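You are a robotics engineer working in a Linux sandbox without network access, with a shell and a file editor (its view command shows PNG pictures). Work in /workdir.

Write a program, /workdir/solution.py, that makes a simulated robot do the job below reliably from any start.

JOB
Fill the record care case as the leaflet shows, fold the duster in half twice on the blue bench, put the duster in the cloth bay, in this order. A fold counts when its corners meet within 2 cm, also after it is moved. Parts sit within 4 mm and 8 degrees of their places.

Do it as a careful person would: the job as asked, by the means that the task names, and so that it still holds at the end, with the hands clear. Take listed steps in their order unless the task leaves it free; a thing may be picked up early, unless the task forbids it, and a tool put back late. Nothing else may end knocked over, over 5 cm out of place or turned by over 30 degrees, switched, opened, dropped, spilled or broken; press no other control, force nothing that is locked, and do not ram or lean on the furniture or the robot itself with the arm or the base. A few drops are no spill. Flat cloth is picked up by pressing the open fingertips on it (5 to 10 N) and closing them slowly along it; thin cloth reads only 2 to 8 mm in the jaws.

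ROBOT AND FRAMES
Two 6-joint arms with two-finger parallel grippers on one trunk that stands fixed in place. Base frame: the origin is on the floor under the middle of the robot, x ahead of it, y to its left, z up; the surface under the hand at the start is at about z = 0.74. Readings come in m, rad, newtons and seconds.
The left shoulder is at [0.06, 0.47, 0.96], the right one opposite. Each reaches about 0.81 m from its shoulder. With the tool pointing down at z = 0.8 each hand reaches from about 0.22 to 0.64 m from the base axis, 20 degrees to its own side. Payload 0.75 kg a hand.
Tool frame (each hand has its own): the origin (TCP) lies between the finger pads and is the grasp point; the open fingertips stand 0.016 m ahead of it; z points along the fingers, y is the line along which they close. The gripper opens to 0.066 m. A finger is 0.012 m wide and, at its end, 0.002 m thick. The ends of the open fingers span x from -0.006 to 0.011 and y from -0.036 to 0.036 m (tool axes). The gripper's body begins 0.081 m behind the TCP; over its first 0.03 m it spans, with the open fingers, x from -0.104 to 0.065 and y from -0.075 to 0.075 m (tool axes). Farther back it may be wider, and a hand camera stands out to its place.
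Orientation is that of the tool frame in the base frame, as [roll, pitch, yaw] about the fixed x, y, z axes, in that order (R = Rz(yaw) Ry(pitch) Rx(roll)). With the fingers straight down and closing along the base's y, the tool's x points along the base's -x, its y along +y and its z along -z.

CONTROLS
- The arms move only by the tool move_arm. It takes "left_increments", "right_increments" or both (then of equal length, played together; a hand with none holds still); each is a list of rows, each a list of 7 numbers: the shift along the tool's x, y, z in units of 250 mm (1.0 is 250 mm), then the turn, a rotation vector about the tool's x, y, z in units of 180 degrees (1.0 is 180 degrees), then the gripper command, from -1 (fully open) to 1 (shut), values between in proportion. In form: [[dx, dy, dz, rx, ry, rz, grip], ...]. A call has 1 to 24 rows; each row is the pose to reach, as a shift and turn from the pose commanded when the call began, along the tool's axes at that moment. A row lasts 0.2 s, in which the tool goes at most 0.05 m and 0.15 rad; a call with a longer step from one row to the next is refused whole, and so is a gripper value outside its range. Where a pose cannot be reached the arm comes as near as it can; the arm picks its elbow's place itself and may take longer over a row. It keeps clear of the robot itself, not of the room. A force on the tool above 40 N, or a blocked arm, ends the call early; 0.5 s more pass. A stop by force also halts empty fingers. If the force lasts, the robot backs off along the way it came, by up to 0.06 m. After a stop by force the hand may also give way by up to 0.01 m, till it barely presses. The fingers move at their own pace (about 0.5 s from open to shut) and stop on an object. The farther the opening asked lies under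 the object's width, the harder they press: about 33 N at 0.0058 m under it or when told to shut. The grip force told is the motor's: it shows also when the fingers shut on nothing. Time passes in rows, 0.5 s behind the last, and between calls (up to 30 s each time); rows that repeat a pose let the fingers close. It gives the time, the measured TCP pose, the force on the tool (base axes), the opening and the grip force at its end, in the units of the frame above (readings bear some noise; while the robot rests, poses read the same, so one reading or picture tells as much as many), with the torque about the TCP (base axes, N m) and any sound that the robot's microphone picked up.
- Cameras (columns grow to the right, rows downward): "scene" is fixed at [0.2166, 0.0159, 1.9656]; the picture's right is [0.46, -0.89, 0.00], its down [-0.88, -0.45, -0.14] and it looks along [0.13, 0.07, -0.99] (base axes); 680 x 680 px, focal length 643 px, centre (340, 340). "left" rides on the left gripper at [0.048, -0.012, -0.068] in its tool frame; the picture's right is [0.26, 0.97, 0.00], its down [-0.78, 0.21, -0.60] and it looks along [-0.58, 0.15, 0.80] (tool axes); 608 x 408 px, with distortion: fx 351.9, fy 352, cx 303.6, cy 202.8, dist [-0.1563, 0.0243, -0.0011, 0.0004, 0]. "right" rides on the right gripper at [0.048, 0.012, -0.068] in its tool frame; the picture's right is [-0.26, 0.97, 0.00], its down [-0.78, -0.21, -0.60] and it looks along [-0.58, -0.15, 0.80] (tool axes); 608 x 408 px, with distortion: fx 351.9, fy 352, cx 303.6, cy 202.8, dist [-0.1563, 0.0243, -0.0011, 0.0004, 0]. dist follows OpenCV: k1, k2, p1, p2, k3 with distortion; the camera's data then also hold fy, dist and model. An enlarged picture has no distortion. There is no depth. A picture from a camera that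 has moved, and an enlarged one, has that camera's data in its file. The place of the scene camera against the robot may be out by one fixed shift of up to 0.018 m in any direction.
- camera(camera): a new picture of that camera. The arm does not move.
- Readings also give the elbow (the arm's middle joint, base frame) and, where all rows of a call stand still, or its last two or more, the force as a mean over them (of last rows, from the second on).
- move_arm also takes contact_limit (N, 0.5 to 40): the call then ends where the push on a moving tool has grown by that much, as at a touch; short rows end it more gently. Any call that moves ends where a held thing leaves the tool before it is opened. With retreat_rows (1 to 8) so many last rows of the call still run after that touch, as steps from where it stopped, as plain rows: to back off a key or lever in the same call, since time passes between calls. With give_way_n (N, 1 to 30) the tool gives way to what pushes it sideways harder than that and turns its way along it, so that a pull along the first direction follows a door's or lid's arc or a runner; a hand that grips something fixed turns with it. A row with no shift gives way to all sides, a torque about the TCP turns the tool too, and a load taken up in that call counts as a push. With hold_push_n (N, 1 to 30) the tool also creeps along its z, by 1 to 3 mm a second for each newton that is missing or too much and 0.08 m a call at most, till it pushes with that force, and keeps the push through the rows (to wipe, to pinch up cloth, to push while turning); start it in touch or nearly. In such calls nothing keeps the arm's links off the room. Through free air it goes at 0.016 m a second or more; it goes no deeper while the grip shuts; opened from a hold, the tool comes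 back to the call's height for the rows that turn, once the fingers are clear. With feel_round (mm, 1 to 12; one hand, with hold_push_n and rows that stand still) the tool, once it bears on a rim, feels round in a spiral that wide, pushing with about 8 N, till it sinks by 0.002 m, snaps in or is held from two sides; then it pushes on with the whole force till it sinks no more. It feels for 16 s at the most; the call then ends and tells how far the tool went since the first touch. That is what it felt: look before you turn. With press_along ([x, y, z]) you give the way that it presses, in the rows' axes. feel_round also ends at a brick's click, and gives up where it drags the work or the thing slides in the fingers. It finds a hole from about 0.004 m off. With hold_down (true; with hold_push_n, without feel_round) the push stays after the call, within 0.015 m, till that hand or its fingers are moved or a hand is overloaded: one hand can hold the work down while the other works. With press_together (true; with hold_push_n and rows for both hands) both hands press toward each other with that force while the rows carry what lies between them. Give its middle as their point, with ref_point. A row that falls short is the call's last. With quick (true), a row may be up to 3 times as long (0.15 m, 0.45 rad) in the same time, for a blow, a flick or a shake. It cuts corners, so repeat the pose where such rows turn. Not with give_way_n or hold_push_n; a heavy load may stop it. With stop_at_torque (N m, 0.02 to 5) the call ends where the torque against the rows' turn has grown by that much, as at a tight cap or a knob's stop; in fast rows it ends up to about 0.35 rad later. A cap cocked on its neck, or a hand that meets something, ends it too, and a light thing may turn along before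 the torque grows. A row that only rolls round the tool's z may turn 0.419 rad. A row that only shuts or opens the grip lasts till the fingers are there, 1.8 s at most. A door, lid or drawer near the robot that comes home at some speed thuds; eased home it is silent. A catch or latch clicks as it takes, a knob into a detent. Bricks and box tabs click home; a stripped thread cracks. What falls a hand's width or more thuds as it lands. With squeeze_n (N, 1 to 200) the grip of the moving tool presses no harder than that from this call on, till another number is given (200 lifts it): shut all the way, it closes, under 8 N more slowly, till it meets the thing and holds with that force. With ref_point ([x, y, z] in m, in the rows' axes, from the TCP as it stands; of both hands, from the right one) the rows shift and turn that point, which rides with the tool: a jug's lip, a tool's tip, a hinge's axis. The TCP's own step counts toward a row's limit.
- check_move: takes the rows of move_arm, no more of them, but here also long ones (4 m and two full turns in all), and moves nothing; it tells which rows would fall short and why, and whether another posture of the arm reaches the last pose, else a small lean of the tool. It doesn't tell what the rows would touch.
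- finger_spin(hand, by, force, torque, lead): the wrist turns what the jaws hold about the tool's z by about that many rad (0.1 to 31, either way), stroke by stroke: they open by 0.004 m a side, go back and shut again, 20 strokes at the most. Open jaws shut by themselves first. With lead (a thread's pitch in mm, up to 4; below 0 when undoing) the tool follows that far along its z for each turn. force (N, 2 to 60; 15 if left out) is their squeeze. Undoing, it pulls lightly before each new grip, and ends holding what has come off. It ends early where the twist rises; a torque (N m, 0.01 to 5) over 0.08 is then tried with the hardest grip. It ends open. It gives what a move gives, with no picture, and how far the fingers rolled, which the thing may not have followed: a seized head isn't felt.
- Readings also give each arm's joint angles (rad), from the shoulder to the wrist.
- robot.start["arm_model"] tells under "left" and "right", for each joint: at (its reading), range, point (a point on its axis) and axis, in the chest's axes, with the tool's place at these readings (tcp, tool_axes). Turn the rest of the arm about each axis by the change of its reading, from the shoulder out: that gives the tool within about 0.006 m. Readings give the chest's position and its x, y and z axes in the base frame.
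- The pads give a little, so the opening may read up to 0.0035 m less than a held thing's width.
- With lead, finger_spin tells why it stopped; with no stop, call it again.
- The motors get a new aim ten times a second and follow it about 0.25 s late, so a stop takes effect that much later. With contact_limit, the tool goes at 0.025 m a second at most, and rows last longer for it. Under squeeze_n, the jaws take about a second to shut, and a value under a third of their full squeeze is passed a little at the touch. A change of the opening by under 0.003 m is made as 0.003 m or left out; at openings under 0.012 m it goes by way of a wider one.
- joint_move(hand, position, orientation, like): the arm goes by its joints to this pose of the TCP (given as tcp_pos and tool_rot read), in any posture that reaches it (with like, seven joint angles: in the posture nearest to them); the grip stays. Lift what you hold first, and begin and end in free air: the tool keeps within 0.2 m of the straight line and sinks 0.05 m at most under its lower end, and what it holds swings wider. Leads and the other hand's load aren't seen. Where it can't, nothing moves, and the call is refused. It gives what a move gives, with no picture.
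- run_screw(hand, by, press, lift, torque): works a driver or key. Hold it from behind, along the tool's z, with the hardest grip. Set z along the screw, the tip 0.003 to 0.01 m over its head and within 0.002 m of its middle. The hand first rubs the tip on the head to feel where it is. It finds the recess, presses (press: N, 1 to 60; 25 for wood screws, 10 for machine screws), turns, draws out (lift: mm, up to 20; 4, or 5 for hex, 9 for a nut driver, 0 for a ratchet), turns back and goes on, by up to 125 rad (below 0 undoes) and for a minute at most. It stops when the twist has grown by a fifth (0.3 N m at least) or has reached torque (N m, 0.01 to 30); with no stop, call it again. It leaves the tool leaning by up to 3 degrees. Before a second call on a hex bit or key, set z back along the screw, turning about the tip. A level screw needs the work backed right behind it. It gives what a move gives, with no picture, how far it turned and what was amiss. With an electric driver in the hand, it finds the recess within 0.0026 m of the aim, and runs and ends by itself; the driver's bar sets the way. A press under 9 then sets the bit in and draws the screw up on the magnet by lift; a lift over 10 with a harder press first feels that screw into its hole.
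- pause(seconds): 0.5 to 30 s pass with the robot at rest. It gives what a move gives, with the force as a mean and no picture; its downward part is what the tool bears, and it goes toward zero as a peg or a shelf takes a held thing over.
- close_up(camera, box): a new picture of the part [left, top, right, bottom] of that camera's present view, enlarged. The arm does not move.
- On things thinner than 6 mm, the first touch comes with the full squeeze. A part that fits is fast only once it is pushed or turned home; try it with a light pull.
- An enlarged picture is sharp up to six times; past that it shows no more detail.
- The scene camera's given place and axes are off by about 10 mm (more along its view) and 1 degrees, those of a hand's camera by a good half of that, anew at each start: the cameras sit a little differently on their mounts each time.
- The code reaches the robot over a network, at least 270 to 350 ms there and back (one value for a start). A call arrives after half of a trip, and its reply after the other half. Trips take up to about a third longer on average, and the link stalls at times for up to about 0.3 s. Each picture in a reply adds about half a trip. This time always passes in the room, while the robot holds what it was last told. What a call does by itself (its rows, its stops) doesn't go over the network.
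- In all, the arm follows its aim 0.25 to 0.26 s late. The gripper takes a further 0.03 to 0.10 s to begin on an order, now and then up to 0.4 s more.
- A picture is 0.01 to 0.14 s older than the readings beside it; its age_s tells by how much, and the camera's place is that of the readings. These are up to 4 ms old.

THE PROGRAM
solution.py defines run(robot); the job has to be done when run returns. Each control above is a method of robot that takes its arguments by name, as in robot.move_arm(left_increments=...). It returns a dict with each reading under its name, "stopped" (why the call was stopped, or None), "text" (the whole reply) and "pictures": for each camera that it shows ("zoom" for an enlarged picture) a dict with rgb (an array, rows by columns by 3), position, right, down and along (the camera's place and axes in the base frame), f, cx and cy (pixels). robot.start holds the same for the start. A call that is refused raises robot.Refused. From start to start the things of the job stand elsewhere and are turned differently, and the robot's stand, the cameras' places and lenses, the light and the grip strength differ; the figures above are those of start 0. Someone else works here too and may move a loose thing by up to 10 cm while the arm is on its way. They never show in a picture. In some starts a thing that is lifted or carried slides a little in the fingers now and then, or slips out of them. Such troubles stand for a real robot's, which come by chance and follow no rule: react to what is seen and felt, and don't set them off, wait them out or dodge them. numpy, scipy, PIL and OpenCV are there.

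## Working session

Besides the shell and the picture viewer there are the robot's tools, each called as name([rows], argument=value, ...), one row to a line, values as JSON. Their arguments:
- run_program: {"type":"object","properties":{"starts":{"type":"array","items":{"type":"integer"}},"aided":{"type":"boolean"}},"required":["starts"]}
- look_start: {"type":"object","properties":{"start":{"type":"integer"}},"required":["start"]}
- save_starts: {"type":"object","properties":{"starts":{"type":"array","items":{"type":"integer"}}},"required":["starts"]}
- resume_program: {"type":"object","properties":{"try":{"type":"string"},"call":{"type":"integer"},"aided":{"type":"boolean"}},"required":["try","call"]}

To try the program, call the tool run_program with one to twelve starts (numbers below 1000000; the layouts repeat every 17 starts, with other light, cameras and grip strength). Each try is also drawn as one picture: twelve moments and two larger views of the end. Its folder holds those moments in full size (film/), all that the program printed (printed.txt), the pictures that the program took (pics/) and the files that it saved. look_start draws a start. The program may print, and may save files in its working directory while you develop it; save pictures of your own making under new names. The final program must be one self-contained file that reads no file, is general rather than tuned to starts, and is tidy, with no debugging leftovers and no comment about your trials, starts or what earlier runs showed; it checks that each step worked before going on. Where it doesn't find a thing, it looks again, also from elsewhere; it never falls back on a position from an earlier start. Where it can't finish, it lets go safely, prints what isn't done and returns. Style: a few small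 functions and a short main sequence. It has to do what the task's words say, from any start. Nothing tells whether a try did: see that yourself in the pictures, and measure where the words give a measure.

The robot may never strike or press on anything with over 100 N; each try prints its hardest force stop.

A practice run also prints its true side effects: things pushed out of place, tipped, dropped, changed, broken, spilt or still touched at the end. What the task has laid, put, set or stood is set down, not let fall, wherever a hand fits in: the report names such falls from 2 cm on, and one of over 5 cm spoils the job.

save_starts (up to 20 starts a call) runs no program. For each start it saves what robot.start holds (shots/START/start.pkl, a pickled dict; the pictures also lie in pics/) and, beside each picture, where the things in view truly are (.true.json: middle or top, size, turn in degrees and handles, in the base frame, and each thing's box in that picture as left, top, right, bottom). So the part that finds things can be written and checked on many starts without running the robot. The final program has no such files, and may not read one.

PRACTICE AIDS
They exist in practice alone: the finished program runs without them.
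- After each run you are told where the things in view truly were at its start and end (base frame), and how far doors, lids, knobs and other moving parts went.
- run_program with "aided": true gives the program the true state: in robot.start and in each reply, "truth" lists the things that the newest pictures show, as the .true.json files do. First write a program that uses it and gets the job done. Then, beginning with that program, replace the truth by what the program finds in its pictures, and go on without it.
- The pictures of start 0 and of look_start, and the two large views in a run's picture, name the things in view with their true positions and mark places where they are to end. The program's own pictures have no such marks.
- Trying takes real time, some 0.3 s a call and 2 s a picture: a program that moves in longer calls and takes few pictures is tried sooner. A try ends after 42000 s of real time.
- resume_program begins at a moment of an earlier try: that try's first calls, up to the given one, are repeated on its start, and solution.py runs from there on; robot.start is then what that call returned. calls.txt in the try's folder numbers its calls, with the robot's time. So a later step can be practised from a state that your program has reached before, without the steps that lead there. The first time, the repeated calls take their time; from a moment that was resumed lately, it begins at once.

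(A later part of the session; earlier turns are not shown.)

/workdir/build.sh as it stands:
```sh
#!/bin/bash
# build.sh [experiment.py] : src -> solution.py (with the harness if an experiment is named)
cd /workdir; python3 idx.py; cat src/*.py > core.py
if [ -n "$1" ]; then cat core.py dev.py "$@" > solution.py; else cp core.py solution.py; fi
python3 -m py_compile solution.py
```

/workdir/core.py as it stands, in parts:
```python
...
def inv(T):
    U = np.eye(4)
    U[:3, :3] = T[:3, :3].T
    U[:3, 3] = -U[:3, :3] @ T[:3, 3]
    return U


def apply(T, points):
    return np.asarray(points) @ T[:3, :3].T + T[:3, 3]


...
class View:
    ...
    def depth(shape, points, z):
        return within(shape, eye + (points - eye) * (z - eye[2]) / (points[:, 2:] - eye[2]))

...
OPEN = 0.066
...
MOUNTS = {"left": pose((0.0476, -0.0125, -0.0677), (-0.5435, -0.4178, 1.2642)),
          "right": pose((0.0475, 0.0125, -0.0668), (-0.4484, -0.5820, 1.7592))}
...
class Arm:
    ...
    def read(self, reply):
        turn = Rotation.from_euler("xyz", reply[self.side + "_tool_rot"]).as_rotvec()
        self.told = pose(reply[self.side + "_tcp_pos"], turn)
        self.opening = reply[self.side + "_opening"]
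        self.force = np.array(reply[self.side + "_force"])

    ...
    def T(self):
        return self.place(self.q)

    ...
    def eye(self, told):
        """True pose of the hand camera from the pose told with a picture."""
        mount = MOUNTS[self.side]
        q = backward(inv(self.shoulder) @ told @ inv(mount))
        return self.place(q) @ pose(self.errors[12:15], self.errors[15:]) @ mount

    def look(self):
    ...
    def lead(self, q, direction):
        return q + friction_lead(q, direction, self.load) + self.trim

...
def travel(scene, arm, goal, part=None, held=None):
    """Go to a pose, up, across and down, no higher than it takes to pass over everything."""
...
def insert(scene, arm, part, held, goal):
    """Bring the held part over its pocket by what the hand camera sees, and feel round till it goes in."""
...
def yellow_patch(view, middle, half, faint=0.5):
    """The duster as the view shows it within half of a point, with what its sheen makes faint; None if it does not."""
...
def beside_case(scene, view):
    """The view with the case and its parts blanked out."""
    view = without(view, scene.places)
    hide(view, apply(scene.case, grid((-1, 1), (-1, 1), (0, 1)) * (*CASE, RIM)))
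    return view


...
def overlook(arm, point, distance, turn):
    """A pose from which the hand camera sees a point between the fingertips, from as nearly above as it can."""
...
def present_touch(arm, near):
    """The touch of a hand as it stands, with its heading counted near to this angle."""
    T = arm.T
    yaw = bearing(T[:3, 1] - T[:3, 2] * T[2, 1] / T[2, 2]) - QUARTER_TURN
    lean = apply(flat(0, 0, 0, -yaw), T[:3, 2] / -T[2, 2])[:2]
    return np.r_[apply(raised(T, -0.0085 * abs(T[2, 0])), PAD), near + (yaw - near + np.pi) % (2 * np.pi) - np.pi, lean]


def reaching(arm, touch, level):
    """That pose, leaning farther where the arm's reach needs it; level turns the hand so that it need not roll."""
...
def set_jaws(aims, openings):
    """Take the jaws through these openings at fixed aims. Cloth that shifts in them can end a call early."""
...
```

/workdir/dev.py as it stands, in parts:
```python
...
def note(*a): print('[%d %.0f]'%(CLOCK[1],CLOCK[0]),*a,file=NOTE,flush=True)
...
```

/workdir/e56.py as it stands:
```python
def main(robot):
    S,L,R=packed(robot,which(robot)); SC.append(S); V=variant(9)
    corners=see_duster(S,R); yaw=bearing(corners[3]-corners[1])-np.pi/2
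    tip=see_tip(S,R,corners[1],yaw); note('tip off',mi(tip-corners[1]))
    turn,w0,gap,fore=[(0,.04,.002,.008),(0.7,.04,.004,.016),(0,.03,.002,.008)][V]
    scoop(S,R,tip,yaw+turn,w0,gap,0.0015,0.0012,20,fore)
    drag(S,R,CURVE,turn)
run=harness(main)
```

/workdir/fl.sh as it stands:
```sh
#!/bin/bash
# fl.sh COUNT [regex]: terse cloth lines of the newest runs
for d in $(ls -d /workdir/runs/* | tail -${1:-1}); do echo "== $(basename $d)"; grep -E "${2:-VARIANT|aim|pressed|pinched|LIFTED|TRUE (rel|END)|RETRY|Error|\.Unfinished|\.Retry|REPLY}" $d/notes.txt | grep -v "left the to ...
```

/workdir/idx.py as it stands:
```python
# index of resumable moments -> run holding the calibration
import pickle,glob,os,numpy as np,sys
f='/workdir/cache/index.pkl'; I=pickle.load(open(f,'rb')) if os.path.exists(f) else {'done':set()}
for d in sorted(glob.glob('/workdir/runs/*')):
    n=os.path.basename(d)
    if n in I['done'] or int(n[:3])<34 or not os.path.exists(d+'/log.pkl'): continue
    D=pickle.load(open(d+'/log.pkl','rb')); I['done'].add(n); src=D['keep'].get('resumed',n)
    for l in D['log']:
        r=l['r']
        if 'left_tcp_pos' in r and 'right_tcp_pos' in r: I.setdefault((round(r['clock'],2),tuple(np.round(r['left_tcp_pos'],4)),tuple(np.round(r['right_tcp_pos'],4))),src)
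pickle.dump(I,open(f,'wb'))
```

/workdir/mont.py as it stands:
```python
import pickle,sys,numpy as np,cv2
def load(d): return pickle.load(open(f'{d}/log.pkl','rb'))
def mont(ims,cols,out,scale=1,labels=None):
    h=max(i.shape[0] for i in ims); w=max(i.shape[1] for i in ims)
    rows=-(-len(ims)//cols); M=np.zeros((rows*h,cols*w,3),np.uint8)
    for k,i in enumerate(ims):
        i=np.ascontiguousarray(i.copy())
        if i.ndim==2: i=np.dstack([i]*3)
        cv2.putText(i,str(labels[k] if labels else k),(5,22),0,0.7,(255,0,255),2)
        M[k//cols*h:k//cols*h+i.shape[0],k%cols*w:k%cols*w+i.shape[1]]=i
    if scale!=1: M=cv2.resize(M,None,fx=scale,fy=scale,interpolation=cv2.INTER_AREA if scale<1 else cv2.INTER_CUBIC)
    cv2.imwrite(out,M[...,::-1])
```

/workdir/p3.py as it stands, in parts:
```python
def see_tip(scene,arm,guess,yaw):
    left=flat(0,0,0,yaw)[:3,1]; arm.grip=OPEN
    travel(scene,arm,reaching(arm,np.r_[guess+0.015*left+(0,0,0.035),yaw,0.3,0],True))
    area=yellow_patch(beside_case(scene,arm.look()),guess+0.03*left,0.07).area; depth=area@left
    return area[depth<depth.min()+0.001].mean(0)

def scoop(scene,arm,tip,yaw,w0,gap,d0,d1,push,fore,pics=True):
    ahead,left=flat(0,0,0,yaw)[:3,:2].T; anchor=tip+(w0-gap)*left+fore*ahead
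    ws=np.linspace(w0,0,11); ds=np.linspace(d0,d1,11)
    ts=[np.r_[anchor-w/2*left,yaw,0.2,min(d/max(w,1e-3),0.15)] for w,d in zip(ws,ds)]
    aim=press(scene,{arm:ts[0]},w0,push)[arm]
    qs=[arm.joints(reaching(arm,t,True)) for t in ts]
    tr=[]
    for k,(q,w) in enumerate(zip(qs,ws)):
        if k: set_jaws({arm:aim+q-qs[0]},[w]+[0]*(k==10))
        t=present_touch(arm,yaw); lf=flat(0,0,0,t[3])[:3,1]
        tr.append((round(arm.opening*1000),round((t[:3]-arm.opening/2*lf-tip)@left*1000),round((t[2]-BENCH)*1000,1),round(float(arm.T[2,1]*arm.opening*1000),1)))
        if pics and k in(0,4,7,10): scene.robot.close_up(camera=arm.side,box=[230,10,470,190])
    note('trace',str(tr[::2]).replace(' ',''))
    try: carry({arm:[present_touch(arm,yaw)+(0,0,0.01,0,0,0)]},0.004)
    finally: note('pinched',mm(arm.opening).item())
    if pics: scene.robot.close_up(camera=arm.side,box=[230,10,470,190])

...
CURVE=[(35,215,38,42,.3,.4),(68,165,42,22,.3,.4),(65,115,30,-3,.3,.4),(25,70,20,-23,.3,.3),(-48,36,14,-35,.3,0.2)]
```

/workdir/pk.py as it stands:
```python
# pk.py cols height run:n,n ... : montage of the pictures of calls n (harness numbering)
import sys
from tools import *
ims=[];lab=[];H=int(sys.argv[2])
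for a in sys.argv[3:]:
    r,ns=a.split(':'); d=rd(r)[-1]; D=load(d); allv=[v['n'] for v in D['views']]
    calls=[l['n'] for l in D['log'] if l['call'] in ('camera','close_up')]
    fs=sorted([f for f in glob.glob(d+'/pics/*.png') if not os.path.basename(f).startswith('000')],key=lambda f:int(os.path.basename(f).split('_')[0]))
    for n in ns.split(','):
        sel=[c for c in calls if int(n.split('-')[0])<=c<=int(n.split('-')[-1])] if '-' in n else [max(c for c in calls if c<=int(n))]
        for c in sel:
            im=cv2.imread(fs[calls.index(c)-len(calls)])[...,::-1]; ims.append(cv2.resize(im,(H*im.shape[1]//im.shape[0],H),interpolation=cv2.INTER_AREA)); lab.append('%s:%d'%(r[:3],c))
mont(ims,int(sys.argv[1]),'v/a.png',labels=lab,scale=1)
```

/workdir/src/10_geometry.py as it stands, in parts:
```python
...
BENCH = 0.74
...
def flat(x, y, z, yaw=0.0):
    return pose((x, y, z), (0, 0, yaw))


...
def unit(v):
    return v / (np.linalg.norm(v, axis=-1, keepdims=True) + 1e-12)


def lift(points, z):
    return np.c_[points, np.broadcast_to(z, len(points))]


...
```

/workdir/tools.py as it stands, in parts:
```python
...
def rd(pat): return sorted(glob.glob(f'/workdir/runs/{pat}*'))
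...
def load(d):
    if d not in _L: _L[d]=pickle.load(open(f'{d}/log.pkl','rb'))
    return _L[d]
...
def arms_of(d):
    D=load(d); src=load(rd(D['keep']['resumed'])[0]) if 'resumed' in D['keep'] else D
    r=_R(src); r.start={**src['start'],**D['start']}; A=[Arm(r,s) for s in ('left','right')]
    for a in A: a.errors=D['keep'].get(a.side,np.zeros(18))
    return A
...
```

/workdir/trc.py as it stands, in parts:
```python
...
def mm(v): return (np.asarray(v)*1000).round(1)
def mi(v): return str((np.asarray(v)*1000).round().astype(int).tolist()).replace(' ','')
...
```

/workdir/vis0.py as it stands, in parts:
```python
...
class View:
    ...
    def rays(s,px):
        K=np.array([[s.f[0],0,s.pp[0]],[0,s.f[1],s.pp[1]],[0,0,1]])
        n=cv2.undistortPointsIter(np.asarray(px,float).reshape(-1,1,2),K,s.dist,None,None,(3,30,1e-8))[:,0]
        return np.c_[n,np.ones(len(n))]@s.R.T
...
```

resume_program(try="097_start7", call=322, aided=true)

```text
start 7: the program ran to its end; ended at 947 s after 48 calls; force stops 0; side effects: none; picture: runs/118_start7/film.png
truly, at the start (base frame, m): wash bottle middle [0.683, -0.301, 0.788], turned -70.0 degrees; stylus fluid bottle middle [0.623, -0.301, 0.771], turned -59.0 degrees; stylus brush middle [0.65, -0.492, 0.761], turned -99.0 degrees; record weight middle [0.635, -0.212, 0.762], turned -78.0 degrees; single adapter middle [0.541, -0.311, 0.754], turned -95.0 degrees; bubble level middle [0.613, -0.451, 0.753], turned -89.0 degrees; record brush middle [0.543, -0.22, 0.755], turned -88.0 degrees; spare stylus pod middle [0.684, -0.413, 0.756], turned -61.0 degrees; duster middle [0.47, 0.071, 0.742], its own corners [[0.301, 0.19, 0.741], [0.341, -0.085, 0.741], [0.637, -0.054, 0.741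], [0.594, 0.238, 0.741]], 98% lying open; blue bench top [0.625, -0.1, 0.74], turned -90.0 degrees; cloth bay top [0.4, -0.271, 0.746], turned -90.0 degrees; record care case middle [0.4, -0.355, 0.755], turned -90.0 degrees
truly, at the end (base frame, m): wash bottle middle [0.466, -0.4, 0.794], turned -130.0 degrees; stylus fluid bottle middle [0.468, -0.457, 0.777], turned -89.0 degrees; stylus brush middle [0.467, -0.508, 0.767], turned 171.0 degrees; record weight middle [0.401, -0.404, 0.768], turned 11.0 degrees; single adapter middle [0.401, -0.464, 0.76], turned -155.0 degrees; bubble level middle [0.401, -0.513, 0.759], turned -149.0 degrees; record brush middle [0.334, -0.426, 0.761], turned 90.0 degrees; spare stylus pod middle [0.335, -0.51, 0.762], turned 1.0 degrees; duster middle [0.394, -0.258, 0.75], its own corners [[0.471, -0.183, 0.747], [0.444, -0.181, 0.75], [0.446, -0.178, 0.748], [0.464, -0.182, 0.747]], 27% lying open; blue bench top [0.625, -0.1, 0.74], turned -90.0 degrees; cloth bay top [0.4, -0.271, 0.746], turned -90.0 degrees
```

resume_program(try="097_start7", call=322, aided=true)

```text
start 7: the program ran to its end; ended at 947 s after 49 calls; force stops 0; side effects: none; picture: runs/119_start7/film.png
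truly, at the start (base frame, m): wash bottle middle [0.683, -0.301, 0.788], turned -70.0 degrees; stylus fluid bottle middle [0.623, -0.301, 0.771], turned -59.0 degrees; stylus brush middle [0.65, -0.492, 0.761], turned -99.0 degrees; record weight middle [0.635, -0.212, 0.762], turned -78.0 degrees; single adapter middle [0.541, -0.311, 0.754], turned -95.0 degrees; bubble level middle [0.613, -0.451, 0.753], turned -89.0 degrees; record brush middle [0.543, -0.22, 0.755], turned -88.0 degrees; spare stylus pod middle [0.684, -0.413, 0.756], turned -61.0 degrees; duster middle [0.47, 0.071, 0.742], its own corners [[0.301, 0.19, 0.741], [0.341, -0.085, 0.741], [0.637, -0.054, 0.741], [0.594, 0.238, 0.741]], 98% lying open; blue bench top [0.625, -0.1, 0.74], turned -90.0 degrees; cloth bay top [0.4, -0.271, 0.746], turned -90.0 degrees; record care case middle [0.4, -0.355, 0.755], turned -90.0 degrees
truly, at the end (base frame, m): wash bottle middle [0.466, -0.4, 0.794], turned -130.0 degrees; stylus fluid bottle middle [0.468, -0.457, 0.777], turned -89.0 degrees; stylus brush middle [0.467, -0.508, 0.767], turned 171.0 degrees; record weight middle [0.401, -0.404, 0.768], turned 11.0 degrees; single adapter middle [0.401, -0.464, 0.76], turned -155.0 degrees; bubble level middle [0.401, -0.513, 0.759], turned -149.0 degrees; record brush middle [0.334, -0.426, 0.761], turned 90.0 degrees; spare stylus pod middle [0.335, -0.51, 0.762], turned 1.0 degrees; duster middle [0.392, -0.25, 0.748], its own corners [[0.46, -0.177, 0.747], [0.458, -0.181, 0.757], [0.458, -0.176, 0.758], [0.458, -0.176, 0.755]], 26% lying open; blue bench top [0.625, -0.1, 0.74], turned -90.0 degrees; cloth bay top [0.4, -0.271, 0.746], turned -90.0 degrees
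```

```bash
cd /workdir && W=200 ./fl.sh 3 'trace|pressed|pinched|way|END|Err|REPLY'; python3 pk.py 6 220 117:10-29,99 118:10-29,99 119:10-29,99
```

```text
== 117_start7
14 pressed [r [0,2,2] roll 0.038 lean 0.48 22.0]
30 trace [40,-1,2.4,1.5,32,7,2.4,1.5,23,15,2.5,1.2,15,22,2.5,1.1,8,29,2.5,1.1,3,34,3.0,0.4]
31 pinched 2.6
33 way [3,463,7] rot 1 len [0,3,4,0] fan [0,-1,-1,3]
36 way [34,212,35] rot -19 len [0,-6,-1,0] fan [0,10,7,2]
41 way [-48,36,14] rot -97 len [0,-9,-2,0] fan [0,17,13,3]
49 TRUE END [[93,134,7],[76,143,10],[83,143,9],[91,136,7]] d [19 14 3 7 17 11] top 0.764
== 118_start7
14 pressed [r [0,1,3] roll 0.04 lean 0.52 21.0]
30 trace [40,-3,2.6,1.6,32,4,2.7,1.4,24,11,2.7,1.2,16,18,2.8,1.2,11,20,2.7,1.3,2,27,3.1,0.3]
31 pinched 2.2
33 way [-3,448,7] rot 1 len [0,-10,-6,-1] fan [0,13,12,2]
36 way [34,213,35] rot -12 len [0,-13,-9,0] fan [0,15,15,2]
41 way [-46,37,17] rot -81 len [0,-18,-13,-3] fan [0,24,24,8]
48 TRUE END [[71,172,7],[44,174,10],[46,177,8],[64,173,7]] d [27 26 7 4 20 18] top 0.769
== 119_start7
14 pressed [r [2,1,3] roll 0.048 lean 0.47 21.0]
30 trace [30,-3,3.0,1.4,24,3,3.0,1.4,17,10,3.0,1.1,12,15,3.1,1.2,6,21,2.6,0.8,2,24,3.2,0.2]
31 pinched 1.8
33 way [12,455,8] rot 5 len [0,2,3,1] fan [0,1,-1,2]
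36 way [33,212,36] rot -12 len [0,1,2,0] fan [0,2,0,2]
41 way [-48,35,14] rot -82 len [0,-4,-1,0] fan [0,-1,2,2]
49 TRUE END [[60,178,7],[58,174,17],[58,179,18],[58,179,15]] d [11 11 8 5 5 3] top 0.765
```

View /workdir/v/a.png

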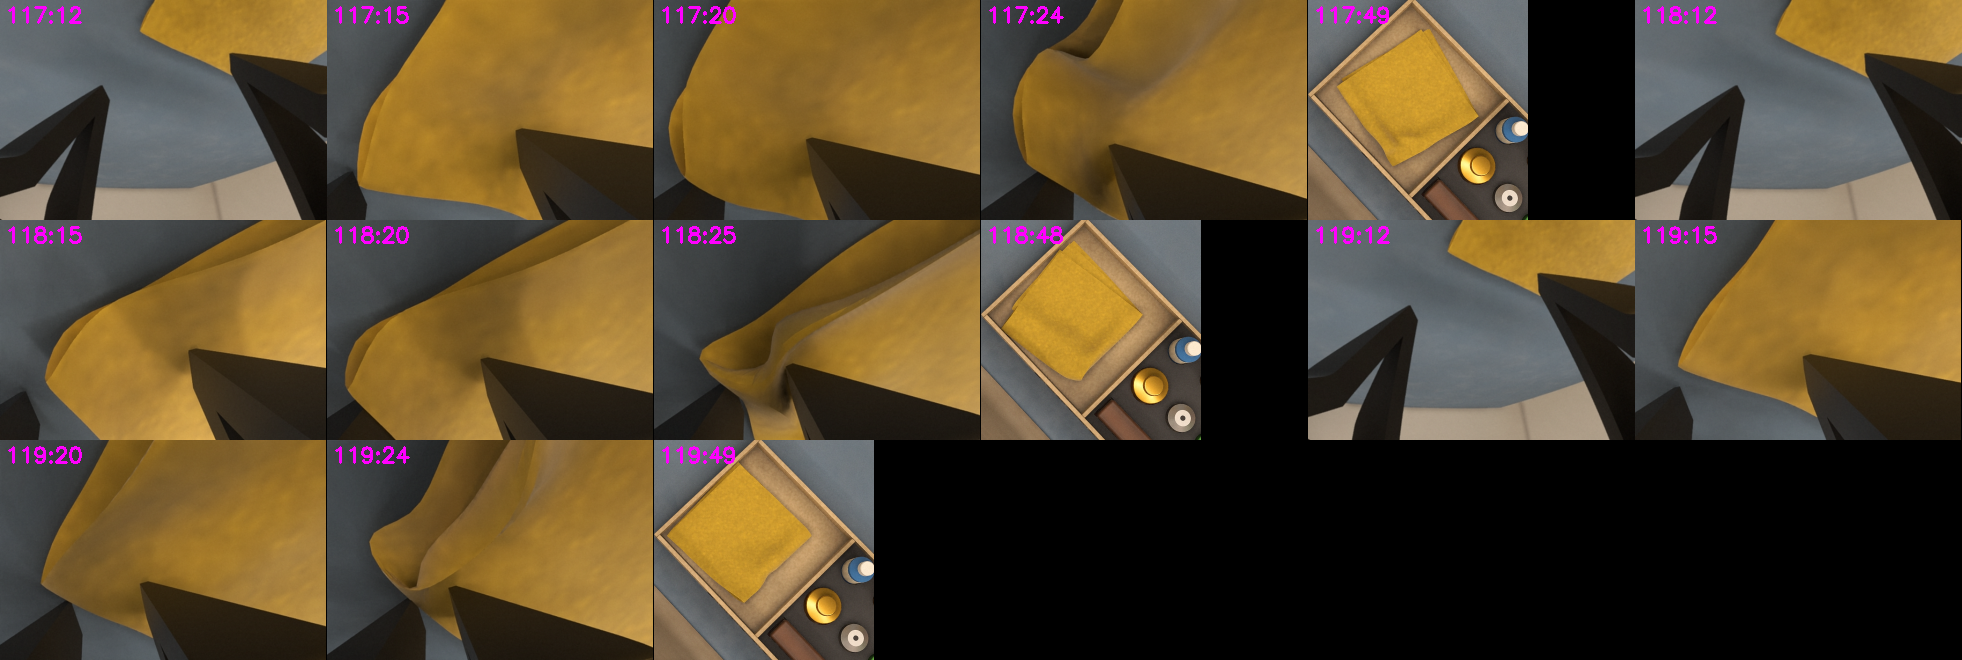

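```bash
cd /workdir
python3 - <<'EOF'
import re
s=open('/workdir/p3.py').read()
s=re.sub(r'CURVE=.*','CURVE=[(45,215,38,42,.3,.3),(76,160,42,25,.3,.3),(73,95,32,0,.3,.2),(35,50,20,-23,.3,.2),(-52,30,14,-40,.3,0.2)]',s)
open('/workdir/p3.py','w').write(s)
EOF
sed -i 's/turn,w0,gap,fore=.*/turn,w0,gap,fore=(0,.03,.002,.007)/' e56.py; ./build.sh trc.py p3.py e56.py
```

```text
(no output)
```

resume_program(try="096_start8", call=346, aided=true)

```text
start 8: the program ran to its end; ended at 1020 s after 49 calls; force stops 0; side effects: none; picture: runs/120_start8/film.png
truly, at the start (base frame, m): wash bottle middle [0.616, -0.142, 0.788], turned -70.0 degrees; stylus fluid bottle middle [0.6, -0.244, 0.771], turned -57.0 degrees; stylus brush middle [0.507, -0.371, 0.761], turned -93.0 degrees; record weight middle [0.55, -0.088, 0.762], turned -85.0 degrees; single adapter middle [0.551, -0.167, 0.754], turned -82.0 degrees; bubble level middle [0.548, -0.248, 0.753], turned -85.0 degrees; record brush middle [0.567, 0.009, 0.755], turned -91.0 degrees; spare stylus pod middle [0.62, -0.322, 0.756], turned -108.0 degrees; duster middle [0.47, 0.271, 0.742], its own corners [[0.301, 0.39, 0.741], [0.341, 0.115, 0.741], [0.637, 0.146, 0.741], [0.594, 0.438, 0.741]], 98% lying open; blue bench top [0.625, 0.1, 0.74], turned -90.0 degrees; cloth bay top [0.4, -0.071, 0.746], turned -90.0 degrees; record care case middle [0.4, -0.155, 0.755], turned -90.0 degrees
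truly, at the end (base frame, m): wash bottle middle [0.466, -0.2, 0.794], turned -100.0 degrees; stylus fluid bottle middle [0.467, -0.256, 0.777], turned -58.0 degrees; stylus brush middle [0.465, -0.309, 0.767], turned 58.0 degrees; record weight middle [0.4, -0.204, 0.768], turned -40.0 degrees; single adapter middle [0.399, -0.264, 0.76], turned -21.0 degrees; bubble level middle [0.4, -0.312, 0.759], turned 5.0 degrees; record brush middle [0.334, -0.225, 0.761], turned 90.0 degrees; spare stylus pod middle [0.334, -0.309, 0.762], turned 90.0 degrees; duster middle [0.399, -0.059, 0.751], its own corners [[0.468, 0.009, 0.747], [0.468, 0.007, 0.75], [0.469, 0.012, 0.749], [0.469, 0.011, 0.748]], 25% lying open; blue bench top [0.625, 0.1, 0.74], turned -90.0 degrees; cloth bay top [0.4, -0.071, 0.746], turned -90.0 degrees
```

resume_program(try="098_start3", call=334, aided=true)

```text
start 3: the program ran to its end; ended at 957 s after 48 calls; force stops 0; side effects: none; picture: runs/121_start3/film.png
truly, at the start (base frame, m): wash bottle middle [0.613, -0.144, 0.788], turned -91.0 degrees; stylus fluid bottle middle [0.612, -0.245, 0.771], turned -79.0 degrees; stylus brush middle [0.549, -0.333, 0.761], turned -105.0 degrees; record weight middle [0.571, -0.071, 0.762], turned -89.0 degrees; single adapter middle [0.557, -0.194, 0.754], turned -79.0 degrees; bubble level middle [0.56, -0.271, 0.753], turned -114.0 degrees; record brush middle [0.599, 0.037, 0.755], turned -92.0 degrees; spare stylus pod middle [0.618, -0.326, 0.756], turned -89.0 degrees; duster middle [0.47, 0.271, 0.742], its own corners [[0.301, 0.39, 0.741], [0.341, 0.115, 0.741], [0.637, 0.146, 0.741], [0.594, 0.438, 0.741]], 98% lying open; blue bench top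 [0.625, 0.1, 0.74], turned -90.0 degrees; cloth bay top [0.4, -0.071, 0.746], turned -90.0 degrees; record care case middle [0.4, -0.155, 0.755], turned -90.0 degrees
truly, at the end (base frame, m): wash bottle middle [0.465, -0.201, 0.794], turned -45.0 degrees; stylus fluid bottle middle [0.466, -0.256, 0.777], turned -79.0 degrees; stylus brush middle [0.466, -0.309, 0.767], turned -14.0 degrees; record weight middle [0.401, -0.204, 0.768], turned -43.0 degrees; single adapter middle [0.401, -0.265, 0.76], turned 12.0 degrees; bubble level middle [0.399, -0.314, 0.759], turned -24.0 degrees; record brush middle [0.334, -0.224, 0.761], turned 90.0 degrees; spare stylus pod middle [0.334, -0.308, 0.762], turned -180.0 degrees; duster middle [0.415, -0.085, 0.749], its own corners [[0.496, -0.048, 0.768], [0.495, -0.046, 0.773], [0.495, -0.046, 0.771], [0.496, -0.048, 0.77]], 26% lying open; blue bench top [0.625, 0.1, 0.74], turned -90.0 degrees; cloth bay top [0.4, -0.071, 0.746], turned -90.0 degrees
```

resume_program(try="099_start2", call=403, aided=true)

```text
start 2: the program ran to its end; ended at 1125 s after 30 calls; force stops 0; side effects: none; picture: runs/122_start2/film.png
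truly, at the start (base frame, m): wash bottle middle [0.595, -0.103, 0.788], turned -98.0 degrees; stylus fluid bottle middle [0.651, -0.128, 0.771], turned -69.0 degrees; stylus brush middle [0.581, -0.349, 0.761], turned -61.0 degrees; record weight middle [0.64, -0.028, 0.762], turned -97.0 degrees; single adapter middle [0.561, -0.18, 0.754], turned -74.0 degrees; bubble level middle [0.638, -0.187, 0.753], turned -108.0 degrees; record brush middle [0.568, 0.007, 0.755], turned -88.0 degrees; spare stylus pod middle [0.586, -0.261, 0.756], turned -70.0 degrees; duster middle [0.47, 0.271, 0.742], its own corners [[0.301, 0.39, 0.741], [0.341, 0.115, 0.741], [0.637, 0.146, 0.741], [0.594, 0.438, 0.741]], 98% lying open; blue bench top [0.625, 0.1, 0.74], turned -90.0 degrees; cloth bay top [0.4, -0.071, 0.746], turned -90.0 degrees; record care case middle [0.4, -0.155, 0.755], turned -90.0 degrees
truly, at the end (base frame, m): wash bottle middle [0.467, -0.199, 0.794], turned -97.0 degrees; stylus fluid bottle middle [0.467, -0.255, 0.777], turned -129.0 degrees; stylus brush middle [0.468, -0.307, 0.767], turned -16.0 degrees; record weight middle [0.402, -0.203, 0.768], turned -97.0 degrees; single adapter middle [0.401, -0.264, 0.76], turned -12.0 degrees; bubble level middle [0.401, -0.312, 0.759], turned 133.0 degrees; record brush middle [0.335, -0.225, 0.761], turned -89.0 degrees; spare stylus pod middle [0.335, -0.308, 0.762], turned 0.0 degrees; duster middle [0.357, 0.144, 0.743], its own corners [[0.285, 0.212, 0.741], [0.287, 0.214, 0.743], [0.282, 0.215, 0.742], [0.281, 0.204, 0.741]], 27% lying open; blue bench top [0.625, 0.1, 0.74], turned -90.0 degrees; cloth bay top [0.401, -0.07, 0.746], turned -90.0 degrees; record care case middle [0.401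, -0.154, 0.755], turned -90.0 degrees; leaflet middle [0.839, -0.041, 0.873], turned -78.0 degrees
<run_path>.Retry: the duster is not in the jaws
```

```bash
cd /workdir && W=200 ./fl.sh 3 'trace|pressed|pinched|way|END|Err|REPLY|Retry'; python3 pk.py 6 220 120:14-33,99 121:14-33,99 122:14-33,99
```

```text
== 120_start8
14 pressed [r [1,0,3] roll 0.043 lean 0.48 21.0]
31 trace [30,-3,2.7,1.3,24,2,2.5,1.2,17,9,2.5,1.1,12,15,2.5,1.1,6,21,2.7,0.8,2,24,2.7,0.2]
32 pinched 1.7
34 way [10,265,6] rot 2 len [0,1,4,0] fan [0,-1,-1,0]
36 way [45,213,35] rot -2 len [0,-1,2,0] fan [0,1,1,0]
41 way [-52,28,12] rot -86 len [0,-2,2,2] fan [0,-1,1,1]
49 TRUE END [[68,164,7],[68,162,10],[69,167,9],[69,166,8]] d [4 4 2 5 5 1] top 0.764
== 121_start3
14 pressed [r [0,1,2] roll 0.046 lean 0.52 18.0]
30 trace [30,-2,2.3,1.4,24,3,2.2,1.4,17,10,2.2,1.1,12,16,2.5,1.1,6,22,2.1,0.8,3,25,2.0,0.4]
31 pinched 2.5
33 way [12,267,7] rot 3 len [0,4,3,1] fan [0,-2,-1,2]
35 way [44,212,35] rot -15 len [0,4,4,1] fan [0,-1,-1,2]
40 way [-52,30,13] rot -107 len [0,0,0,0] fan [0,2,2,0]
48 TRUE END [[96,107,28],[95,109,33],[95,109,31],[96,107,30]] d [5 4 2 2 4 2] top 0.773
== 122_start2
14 pressed [r [2,1,3] roll 0.045 lean 0.54 22.0]
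29 trace [30,-3,2.5,1.3,24,3,2.4,1.2,18,9,2.7,1.1,12,13,3.0,1.0,8,15,2.4,0.9,0,18,2.5,0.0]
30 pinched 0.0
<run_path>.Retry: the duster is not in the jaws
```

```bash
cd /workdir
python3 pk.py 6 220 120:14-33,99 121:14-33,99 122:14-33
```

```text
(no output)
```

View /workdir/v/a.png

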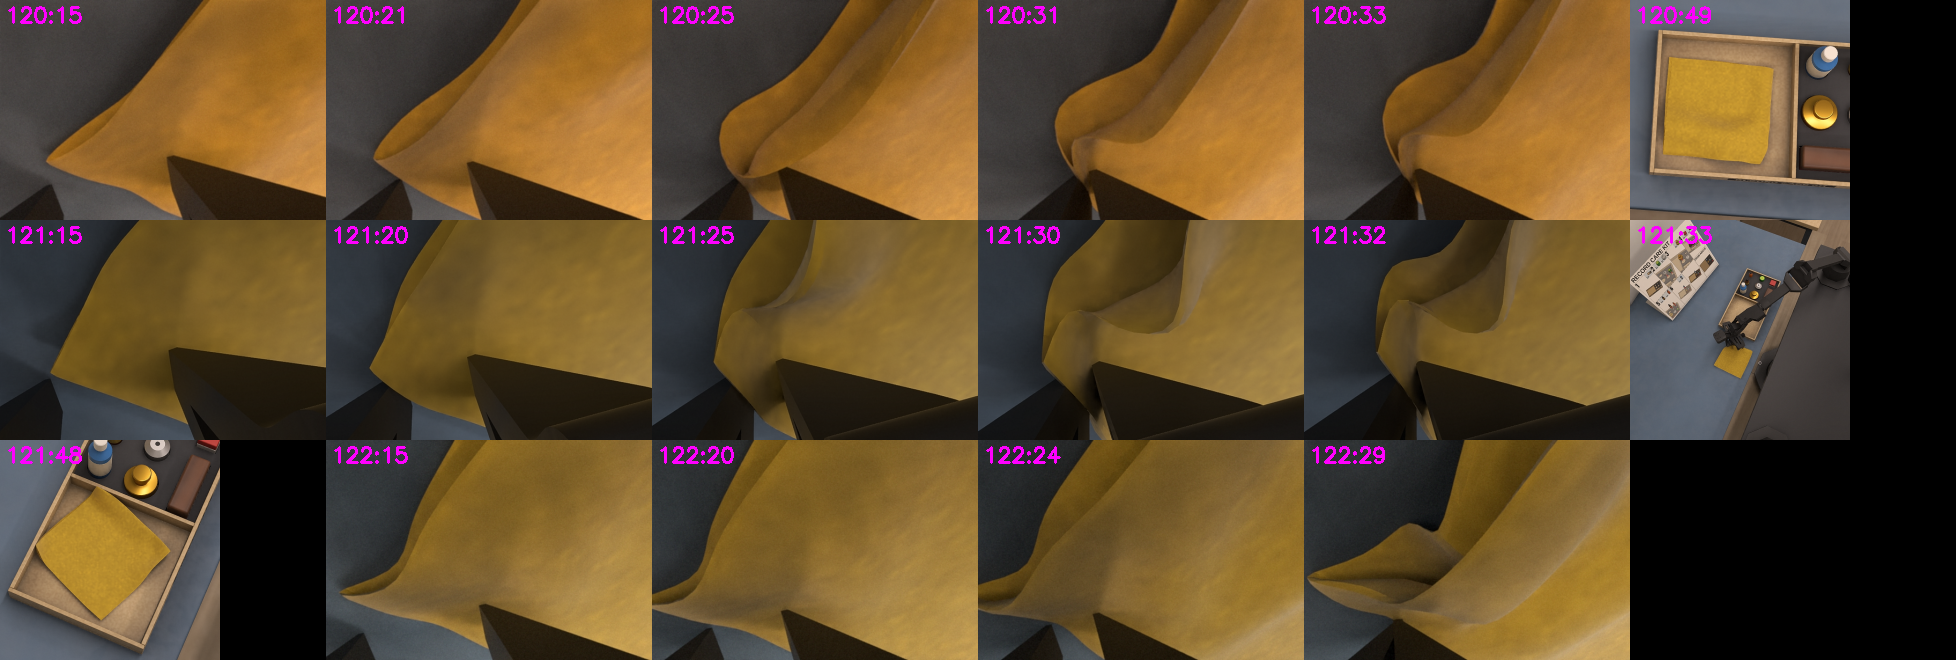

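```bash
cd /workdir && python3 - <<'EOF'
s=open('/workdir/p3.py').read()
a=s.index('def see_tip'); b=s.index('def scoop')
s=s[:a]+'''def see_tip(scene,arm,guess,yaw):
    left=flat(0,0,0,yaw)[:3,1]; arm.grip=OPEN; rays=[]
    for turn in (-1.1,0):
        travel(scene,arm,reaching(arm,np.r_[guess+(0,0,0.04)+flat(0,0,0,yaw+turn)[:3,0]*0.015,yaw+turn,0.2,0],False))
        view=arm.look()
        area=yellow_patch(beside_case(scene,view),guess+0.03*left,0.07).area; depth=area@left
        point=area[depth<depth.min()+0.001].mean(0); ray=unit(point-view.T[:3,3])
        rays.append((np.eye(3)-np.outer(ray,ray),point))
    tip=np.linalg.solve(sum(M for M,_ in rays),sum(M@p for M,p in rays))
    note('tip',mi(tip-guess),[mi(p-guess) for _,p in rays],mm([np.linalg.norm(M@(tip-p)) for M,p in rays]))
    return lift(tip[:2],BENCH)

'''+s[b:]
s=s.replace("set_jaws({arm:aim+q-qs[0]},","set_jaws({arm:aim+q-qs[0]+lead},").replace("    tr=[]\n","    tr=[]; way=np.clip((qs[-1]-qs[0])/0.01,-1,1)*(1,0,0,1,0,1); lead=arm.lead(qs[0],way)-arm.lead(qs[0],0)\n")
s=s.replace('(-52,30,14,-40,.3,0.2)','(-52,28,14,-34,.3,0.2)').replace('(35,50,20,-23','(35,50,20,-20')
open('/workdir/p3.py','w').write(s)
EOF
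sed -i "s/; note('tip off',mi(tip-corners\[1\]))//" e56.py; grep -n "def lift" -A3 src/10_geometry.py; ./build.sh trc.py p3.py e56.py; grep -h "tip off" runs/12[012]*/notes.txt
```

```text
84:def lift(points, z):
85-    return np.c_[points, np.broadcast_to(z, len(points))]
86-
87-
[12 950] tip off [-2,5,0]
[12 894] tip off [-4,3,0]
[12 1099] tip off [-5,4,0]
```

resume_program(try="099_start2", call=403, aided=true)

```text
start 2: the program ran to its end; ended at 1099 s after 12 calls; force stops 0; side effects: none; picture: runs/123_start2/film.png
truly, at the start (base frame, m): wash bottle middle [0.595, -0.103, 0.788], turned -98.0 degrees; stylus fluid bottle middle [0.651, -0.128, 0.771], turned -69.0 degrees; stylus brush middle [0.581, -0.349, 0.761], turned -61.0 degrees; record weight middle [0.64, -0.028, 0.762], turned -97.0 degrees; single adapter middle [0.561, -0.18, 0.754], turned -74.0 degrees; bubble level middle [0.638, -0.187, 0.753], turned -108.0 degrees; record brush middle [0.568, 0.007, 0.755], turned -88.0 degrees; spare stylus pod middle [0.586, -0.261, 0.756], turned -70.0 degrees; duster middle [0.47, 0.271, 0.742], its own corners [[0.301, 0.39, 0.741], [0.341, 0.115, 0.741], [0.637, 0.146, 0.741], [0.594, 0.438, 0.741]], 98% lying open; blue bench top [0.625, 0.1, 0.74], turned -90.0 degrees; cloth bay top [0.4, -0.071, 0.746], turned -90.0 degrees; record care case middle [0.4, -0.155, 0.755], turned -90.0 degrees
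truly, at the end (base frame, m): wash bottle middle [0.467, -0.199, 0.794], turned -97.0 degrees; stylus fluid bottle middle [0.467, -0.255, 0.777], turned -129.0 degrees; stylus brush middle [0.468, -0.307, 0.767], turned -16.0 degrees; record weight middle [0.402, -0.203, 0.768], turned -97.0 degrees; single adapter middle [0.401, -0.264, 0.76], turned -12.0 degrees; bubble level middle [0.401, -0.312, 0.759], turned 133.0 degrees; record brush middle [0.335, -0.225, 0.761], turned -89.0 degrees; spare stylus pod middle [0.335, -0.308, 0.762], turned 0.0 degrees; duster middle [0.348, 0.144, 0.744], its own corners [[0.273, 0.205, 0.741], [0.269, 0.209, 0.742], [0.267, 0.209, 0.741], [0.269, 0.196, 0.741]], 26% lying open; blue bench top [0.625, 0.1, 0.74], turned -90.0 degrees; cloth bay top [0.401, -0.07, 0.746], turned -90.0 degrees; record care case middle [0.401, -0.154, 0.755], turned -90.0 degrees; leaflet middle [0.839, -0.041, 0.873], turned -78.0 degrees
AttributeError: 'NoneType' object has no attribute 'area'
```

```bash
cd /workdir && W=200 ./fl.sh 1 'tip|trace|pressed|pinched|way|END|Err|REPLY|Retry'; python3 pk.py 5 220 123:8-35,99
```

```text
== 123_start2
AttributeError: NoneType object has no attribute area
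```

```bash
cd /workdir && python3 pk.py 2 300 123:8-35
```

```text
(no output)
```

View /workdir/v/a.png

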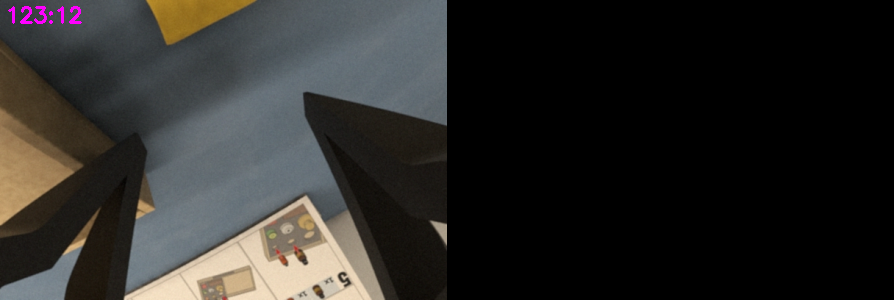

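```bash
cd /workdir && python3 - <<'EOF'
s=open('/workdir/p3.py').read()
s=s.replace("reaching(arm,np.r_[guess+(0,0,0.04)+flat(0,0,0,yaw+turn)[:3,0]*0.015,yaw+turn,0.2,0],False)","overlook(arm,guess+0.01*left,0.18,turn)").replace("(-1.1,0)","(-1.0,0)")
open('/workdir/p3.py','w').write(s)
EOF
./build.sh trc.py p3.py e56.py; python3 - <<'EOF'
import sys; sys.path.insert(0,'/workdir')
from tools import *
d=rd('123')[0]; L,R=arms_of(d); case=load(d)['keep']['case']
for p in ((25,235),(40,260),(10,225)):
  for turn in (0,-0.7,-1.0,0.7):
    P=apply(case,(p[0]/1000,p[1]/1000,0))
    try: T=overlook(R,P,0.18,turn); print(p,turn,(T[:3,3]-P).round(3),T[:3,2].round(2),unit(P-apply(T,MOUNTS['right'][:3,3])).round(2))
    except Unfinished as e: print(p,turn,e)
EOF
```

```text
(25, 235) 0 [-0.037 -0.036  0.083] [ 0.08  0.12 -0.99] [ 0.44  0.43 -0.79]
(25, 235) -0.7 [-0.063 -0.007  0.075] [ 0.28  0.08 -0.96] [ 0.72  0.07 -0.69]
(25, 235) -1.0 [-0.084  0.012  0.049] [ 0.61 -0.01 -0.8 ] [ 0.9  -0.14 -0.41]
(25, 235) 0.7 [-0.005 -0.056  0.081] [-0.02  0.2  -0.98] [ 0.06  0.65 -0.76]
(40, 260) 0 [-0.042 -0.043  0.078] [ 0.14  0.21 -0.97] [ 0.48  0.49 -0.73]
(40, 260) -0.7 [-0.073 -0.01   0.065] [ 0.42  0.12 -0.9 ] [ 0.81  0.1  -0.58]
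(40, 260) -1.0 the right hand has no view of the duster
(40, 260) 0.7 [-0.003 -0.067  0.072] [-0.04  0.34 -0.94] [ 0.04  0.75 -0.66]
(10, 225) 0 [-0.035 -0.033  0.086] [ 0.05  0.08 -1.  ] [ 0.41  0.4  -0.82]
(10, 225) -0.7 [-0.056 -0.005  0.081] [ 0.19  0.06 -0.98] [ 0.65  0.06 -0.76]
(10, 225) -1.0 [-0.07   0.011  0.068] [ 0.39 -0.   -0.92] [ 0.77 -0.13 -0.62]
(10, 225) 0.7 [-0.005 -0.052  0.083] [-0.02  0.15 -0.99] [ 0.05  0.61 -0.79]
```

```bash
cd /workdir && sed -i 's/(-1.0,0)/(-0.6,0.4)/' p3.py && ./build.sh trc.py p3.py e56.py
```

```text
(no output)
```

resume_program(try="099_start2", call=403, aided=true)

```text
start 2: the program ran to its end; ended at 1104 s after 14 calls; force stops 0; side effects: none; picture: runs/124_start2/film.png
truly, at the start (base frame, m): wash bottle middle [0.595, -0.103, 0.788], turned -98.0 degrees; stylus fluid bottle middle [0.651, -0.128, 0.771], turned -69.0 degrees; stylus brush middle [0.581, -0.349, 0.761], turned -61.0 degrees; record weight middle [0.64, -0.028, 0.762], turned -97.0 degrees; single adapter middle [0.561, -0.18, 0.754], turned -74.0 degrees; bubble level middle [0.638, -0.187, 0.753], turned -108.0 degrees; record brush middle [0.568, 0.007, 0.755], turned -88.0 degrees; spare stylus pod middle [0.586, -0.261, 0.756], turned -70.0 degrees; duster middle [0.47, 0.271, 0.742], its own corners [[0.301, 0.39, 0.741], [0.341, 0.115, 0.741], [0.637, 0.146, 0.741], [0.594, 0.438, 0.741]], 98% lying open; blue bench top [0.625, 0.1, 0.74], turned -90.0 degrees; cloth bay top [0.4, -0.071, 0.746], turned -90.0 degrees; record care case middle [0.4, -0.155, 0.755], turned -90.0 degrees
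truly, at the end (base frame, m): wash bottle middle [0.467, -0.199, 0.794], turned -97.0 degrees; stylus fluid bottle middle [0.467, -0.255, 0.777], turned -129.0 degrees; stylus brush middle [0.468, -0.307, 0.767], turned -16.0 degrees; record weight middle [0.402, -0.203, 0.768], turned -97.0 degrees; single adapter middle [0.401, -0.264, 0.76], turned -12.0 degrees; bubble level middle [0.401, -0.312, 0.759], turned 133.0 degrees; record brush middle [0.335, -0.225, 0.761], turned -89.0 degrees; spare stylus pod middle [0.335, -0.308, 0.762], turned 0.0 degrees; duster middle [0.348, 0.144, 0.744], its own corners [[0.273, 0.205, 0.741], [0.269, 0.209, 0.742], [0.267, 0.209, 0.741], [0.269, 0.196, 0.741]], 26% lying open; blue bench top [0.625, 0.1, 0.74], turned -90.0 degrees; cloth bay top [0.401, -0.07, 0.746], turned -90.0 degrees; record care case middle [0.401, -0.154, 0.755], turned -90.0 degrees; leaflet middle [0.839, -0.041, 0.873], turned -78.0 degrees
ValueError: operands could not be broadcast together with shapes (2,2) (3,)
```

```bash
cd /workdir && W=200 ./fl.sh 1 'tip|trace|pressed|pinched|way|END|Err|REPLY|Retry'; python3 pk.py 4 220 124:8-35,99
```

```text
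== 124_start2
14 tip [-19,-8,21] [[11,-3,0] [-14,6,0]] [2.5 2.5]
ValueError: operands could not be broadcast together with shapes 2,2 3 
```

```bash
cd /workdir && sed -i 's/return lift(tip\[:2\],BENCH)/return np.r_[tip[:2],BENCH]/' p3.py && ./build.sh trc.py p3.py e56.py
```

```text
(no output)
```

resume_program(try="099_start2", call=403, aided=true)

```text
start 2: the program ran to its end; ended at 1168 s after 50 calls; force stops 0; side effects: none; picture: runs/125_start2/film.png
truly, at the start (base frame, m): wash bottle middle [0.595, -0.103, 0.788], turned -98.0 degrees; stylus fluid bottle middle [0.651, -0.128, 0.771], turned -69.0 degrees; stylus brush middle [0.581, -0.349, 0.761], turned -61.0 degrees; record weight middle [0.64, -0.028, 0.762], turned -97.0 degrees; single adapter middle [0.561, -0.18, 0.754], turned -74.0 degrees; bubble level middle [0.638, -0.187, 0.753], turned -108.0 degrees; record brush middle [0.568, 0.007, 0.755], turned -88.0 degrees; spare stylus pod middle [0.586, -0.261, 0.756], turned -70.0 degrees; duster middle [0.47, 0.271, 0.742], its own corners [[0.301, 0.39, 0.741], [0.341, 0.115, 0.741], [0.637, 0.146, 0.741], [0.594, 0.438, 0.741]], 98% lying open; blue bench top [0.625, 0.1, 0.74], turned -90.0 degrees; cloth bay top [0.4, -0.071, 0.746], turned -90.0 degrees; record care case middle [0.4, -0.155, 0.755], turned -90.0 degrees
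truly, at the end (base frame, m): wash bottle middle [0.426, -0.363, 0.794], turned -96.0 degrees; stylus fluid bottle middle [0.429, -0.419, 0.777], turned -126.0 degrees; stylus brush middle [0.432, -0.471, 0.767], turned -15.0 degrees; record weight middle [0.361, -0.369, 0.768], turned -95.0 degrees; single adapter middle [0.363, -0.429, 0.76], turned -9.0 degrees; bubble level middle [0.365, -0.478, 0.759], turned 136.0 degrees; record brush middle [0.295, -0.393, 0.761], turned -87.0 degrees; spare stylus pod middle [0.299, -0.477, 0.762], turned 3.0 degrees; duster middle [0.39, -0.066, 0.744], its own corners [[0.444, 0.015, 0.741], [0.447, 0.018, 0.742], [0.446, 0.019, 0.742], [0.436, 0.017, 0.741]], 26% lying open; blue bench top [0.625, 0.1, 0.74], turned -90.0 degrees; cloth bay top [0.354, -0.237, 0.746], turned -87.0 degrees; record care case middle [0.358, -0.321, 0.755], turned -87.0 degrees
```

```bash
cd /workdir && W=200 ./fl.sh 1 'tip|trace|pressed|pinched|way|END|Err|REPLY|Retry'; python3 pk.py 4 220 125:8-35,99
```

```text
== 125_start2
14 tip [-19,-9,22] [[10,-4,0] [-14,6,0]] [2.4 2.4]
16 pressed [r [1,1,2] roll 0.047 lean 0.4 21.0]
32 trace [30,-2,2.4,1.4,24,4,2.3,1.3,18,10,2.1,1.3,12,15,2.5,1.2,6,20,2.5,0.8,2,23,2.8,0.3]
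33 pinched 2.3
35 way [7,251,5] rot 7 len [0,4,4,-2] fan [0,-1,1,9]
37 way [44,214,34] rot -3 len [0,4,4,-2] fan [0,-1,0,8]
42 way [-50,33,19] rot -71 len [0,4,4,-1] fan [0,-1,0,9]
50 TRUE END [[103,331,1],[106,334,2],[105,335,2],[95,333,1]] d [ 4 5 8 1 11 10] top 0.769
```

```bash
cd /workdir && ls runs/125_start2/film | head -20; python3 pk.py 4 260 125:17-99; python3 - <<'EOF'
import sys; sys.path.insert(0,'/workdir')
from tools import *
d=rd('125')[0]; L,R=arms_of(d); D=load(d); case=D['keep']['case']
for l in D['log']:
    if 33<=l['n']<=43 and l['call']=='move_arm':
        R.read(l['r']); t=present_touch(R,0); c=[x for x in l['r'].get('truth',[]) if x['name']=='cloth bay']
        print(l['n'],(apply(inv(case),t[:3])*1000).round(),t[3:].round(2),R.force,R.opening)
    if l['n']>=33 and l['call']!='move_arm': print(l['n'],[(x['top'],x['yaw']) for x in l['r'].get('truth',[]) if x['name']=='cloth bay'])
EOF
```

```text
00_1068s.png
01_1071s.png
02_1071s.png
03_1129s.png
04_1129s.png
05_1133s.png
06_1133s.png
07_1137s.png
08_1137s.png
09_1151s.png
10_1151s.png
11_1168s.png
33 [  7. 251.   5.] [0.97 0.41 0.15] [-4.6 -6.8 -1.2] 0.0023
34 [([0.401, -0.07, 0.746], -90.0)]
35 []
36 [ 44. 214.  34.] [0.74 0.29 0.29] [-4.7 -4.8  0.1] 0.0023
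37 [([0.401, -0.07, 0.746], -90.0)]
38 [ 71. 164.  35.] [0.45 0.3  0.3 ] [ 7.7 11.6 -3. ] 0.0023
39 [ 70. 101.  35.] [0.   0.31 0.21] [-6.9 -3.2  0.3] 0.0023
40 [34. 57. 26.] [-0.34  0.31  0.23] [-1.9  0.2  2.6] 0.0023
41 [-50.  33.  19.] [-0.59  0.3   0.22] [-0.3 -1.2  2.7] 0.0023
42 [([0.357, -0.233, 0.746], -88.0)]
43 [-50.  33.  20.] [-0.59  0.3   0.22] [-2.   0.9  4.7] 0.0085
49 [([0.354, -0.237, 0.746], -87.0)]
50 [([0.354, -0.237, 0.746], -87.0)]
```

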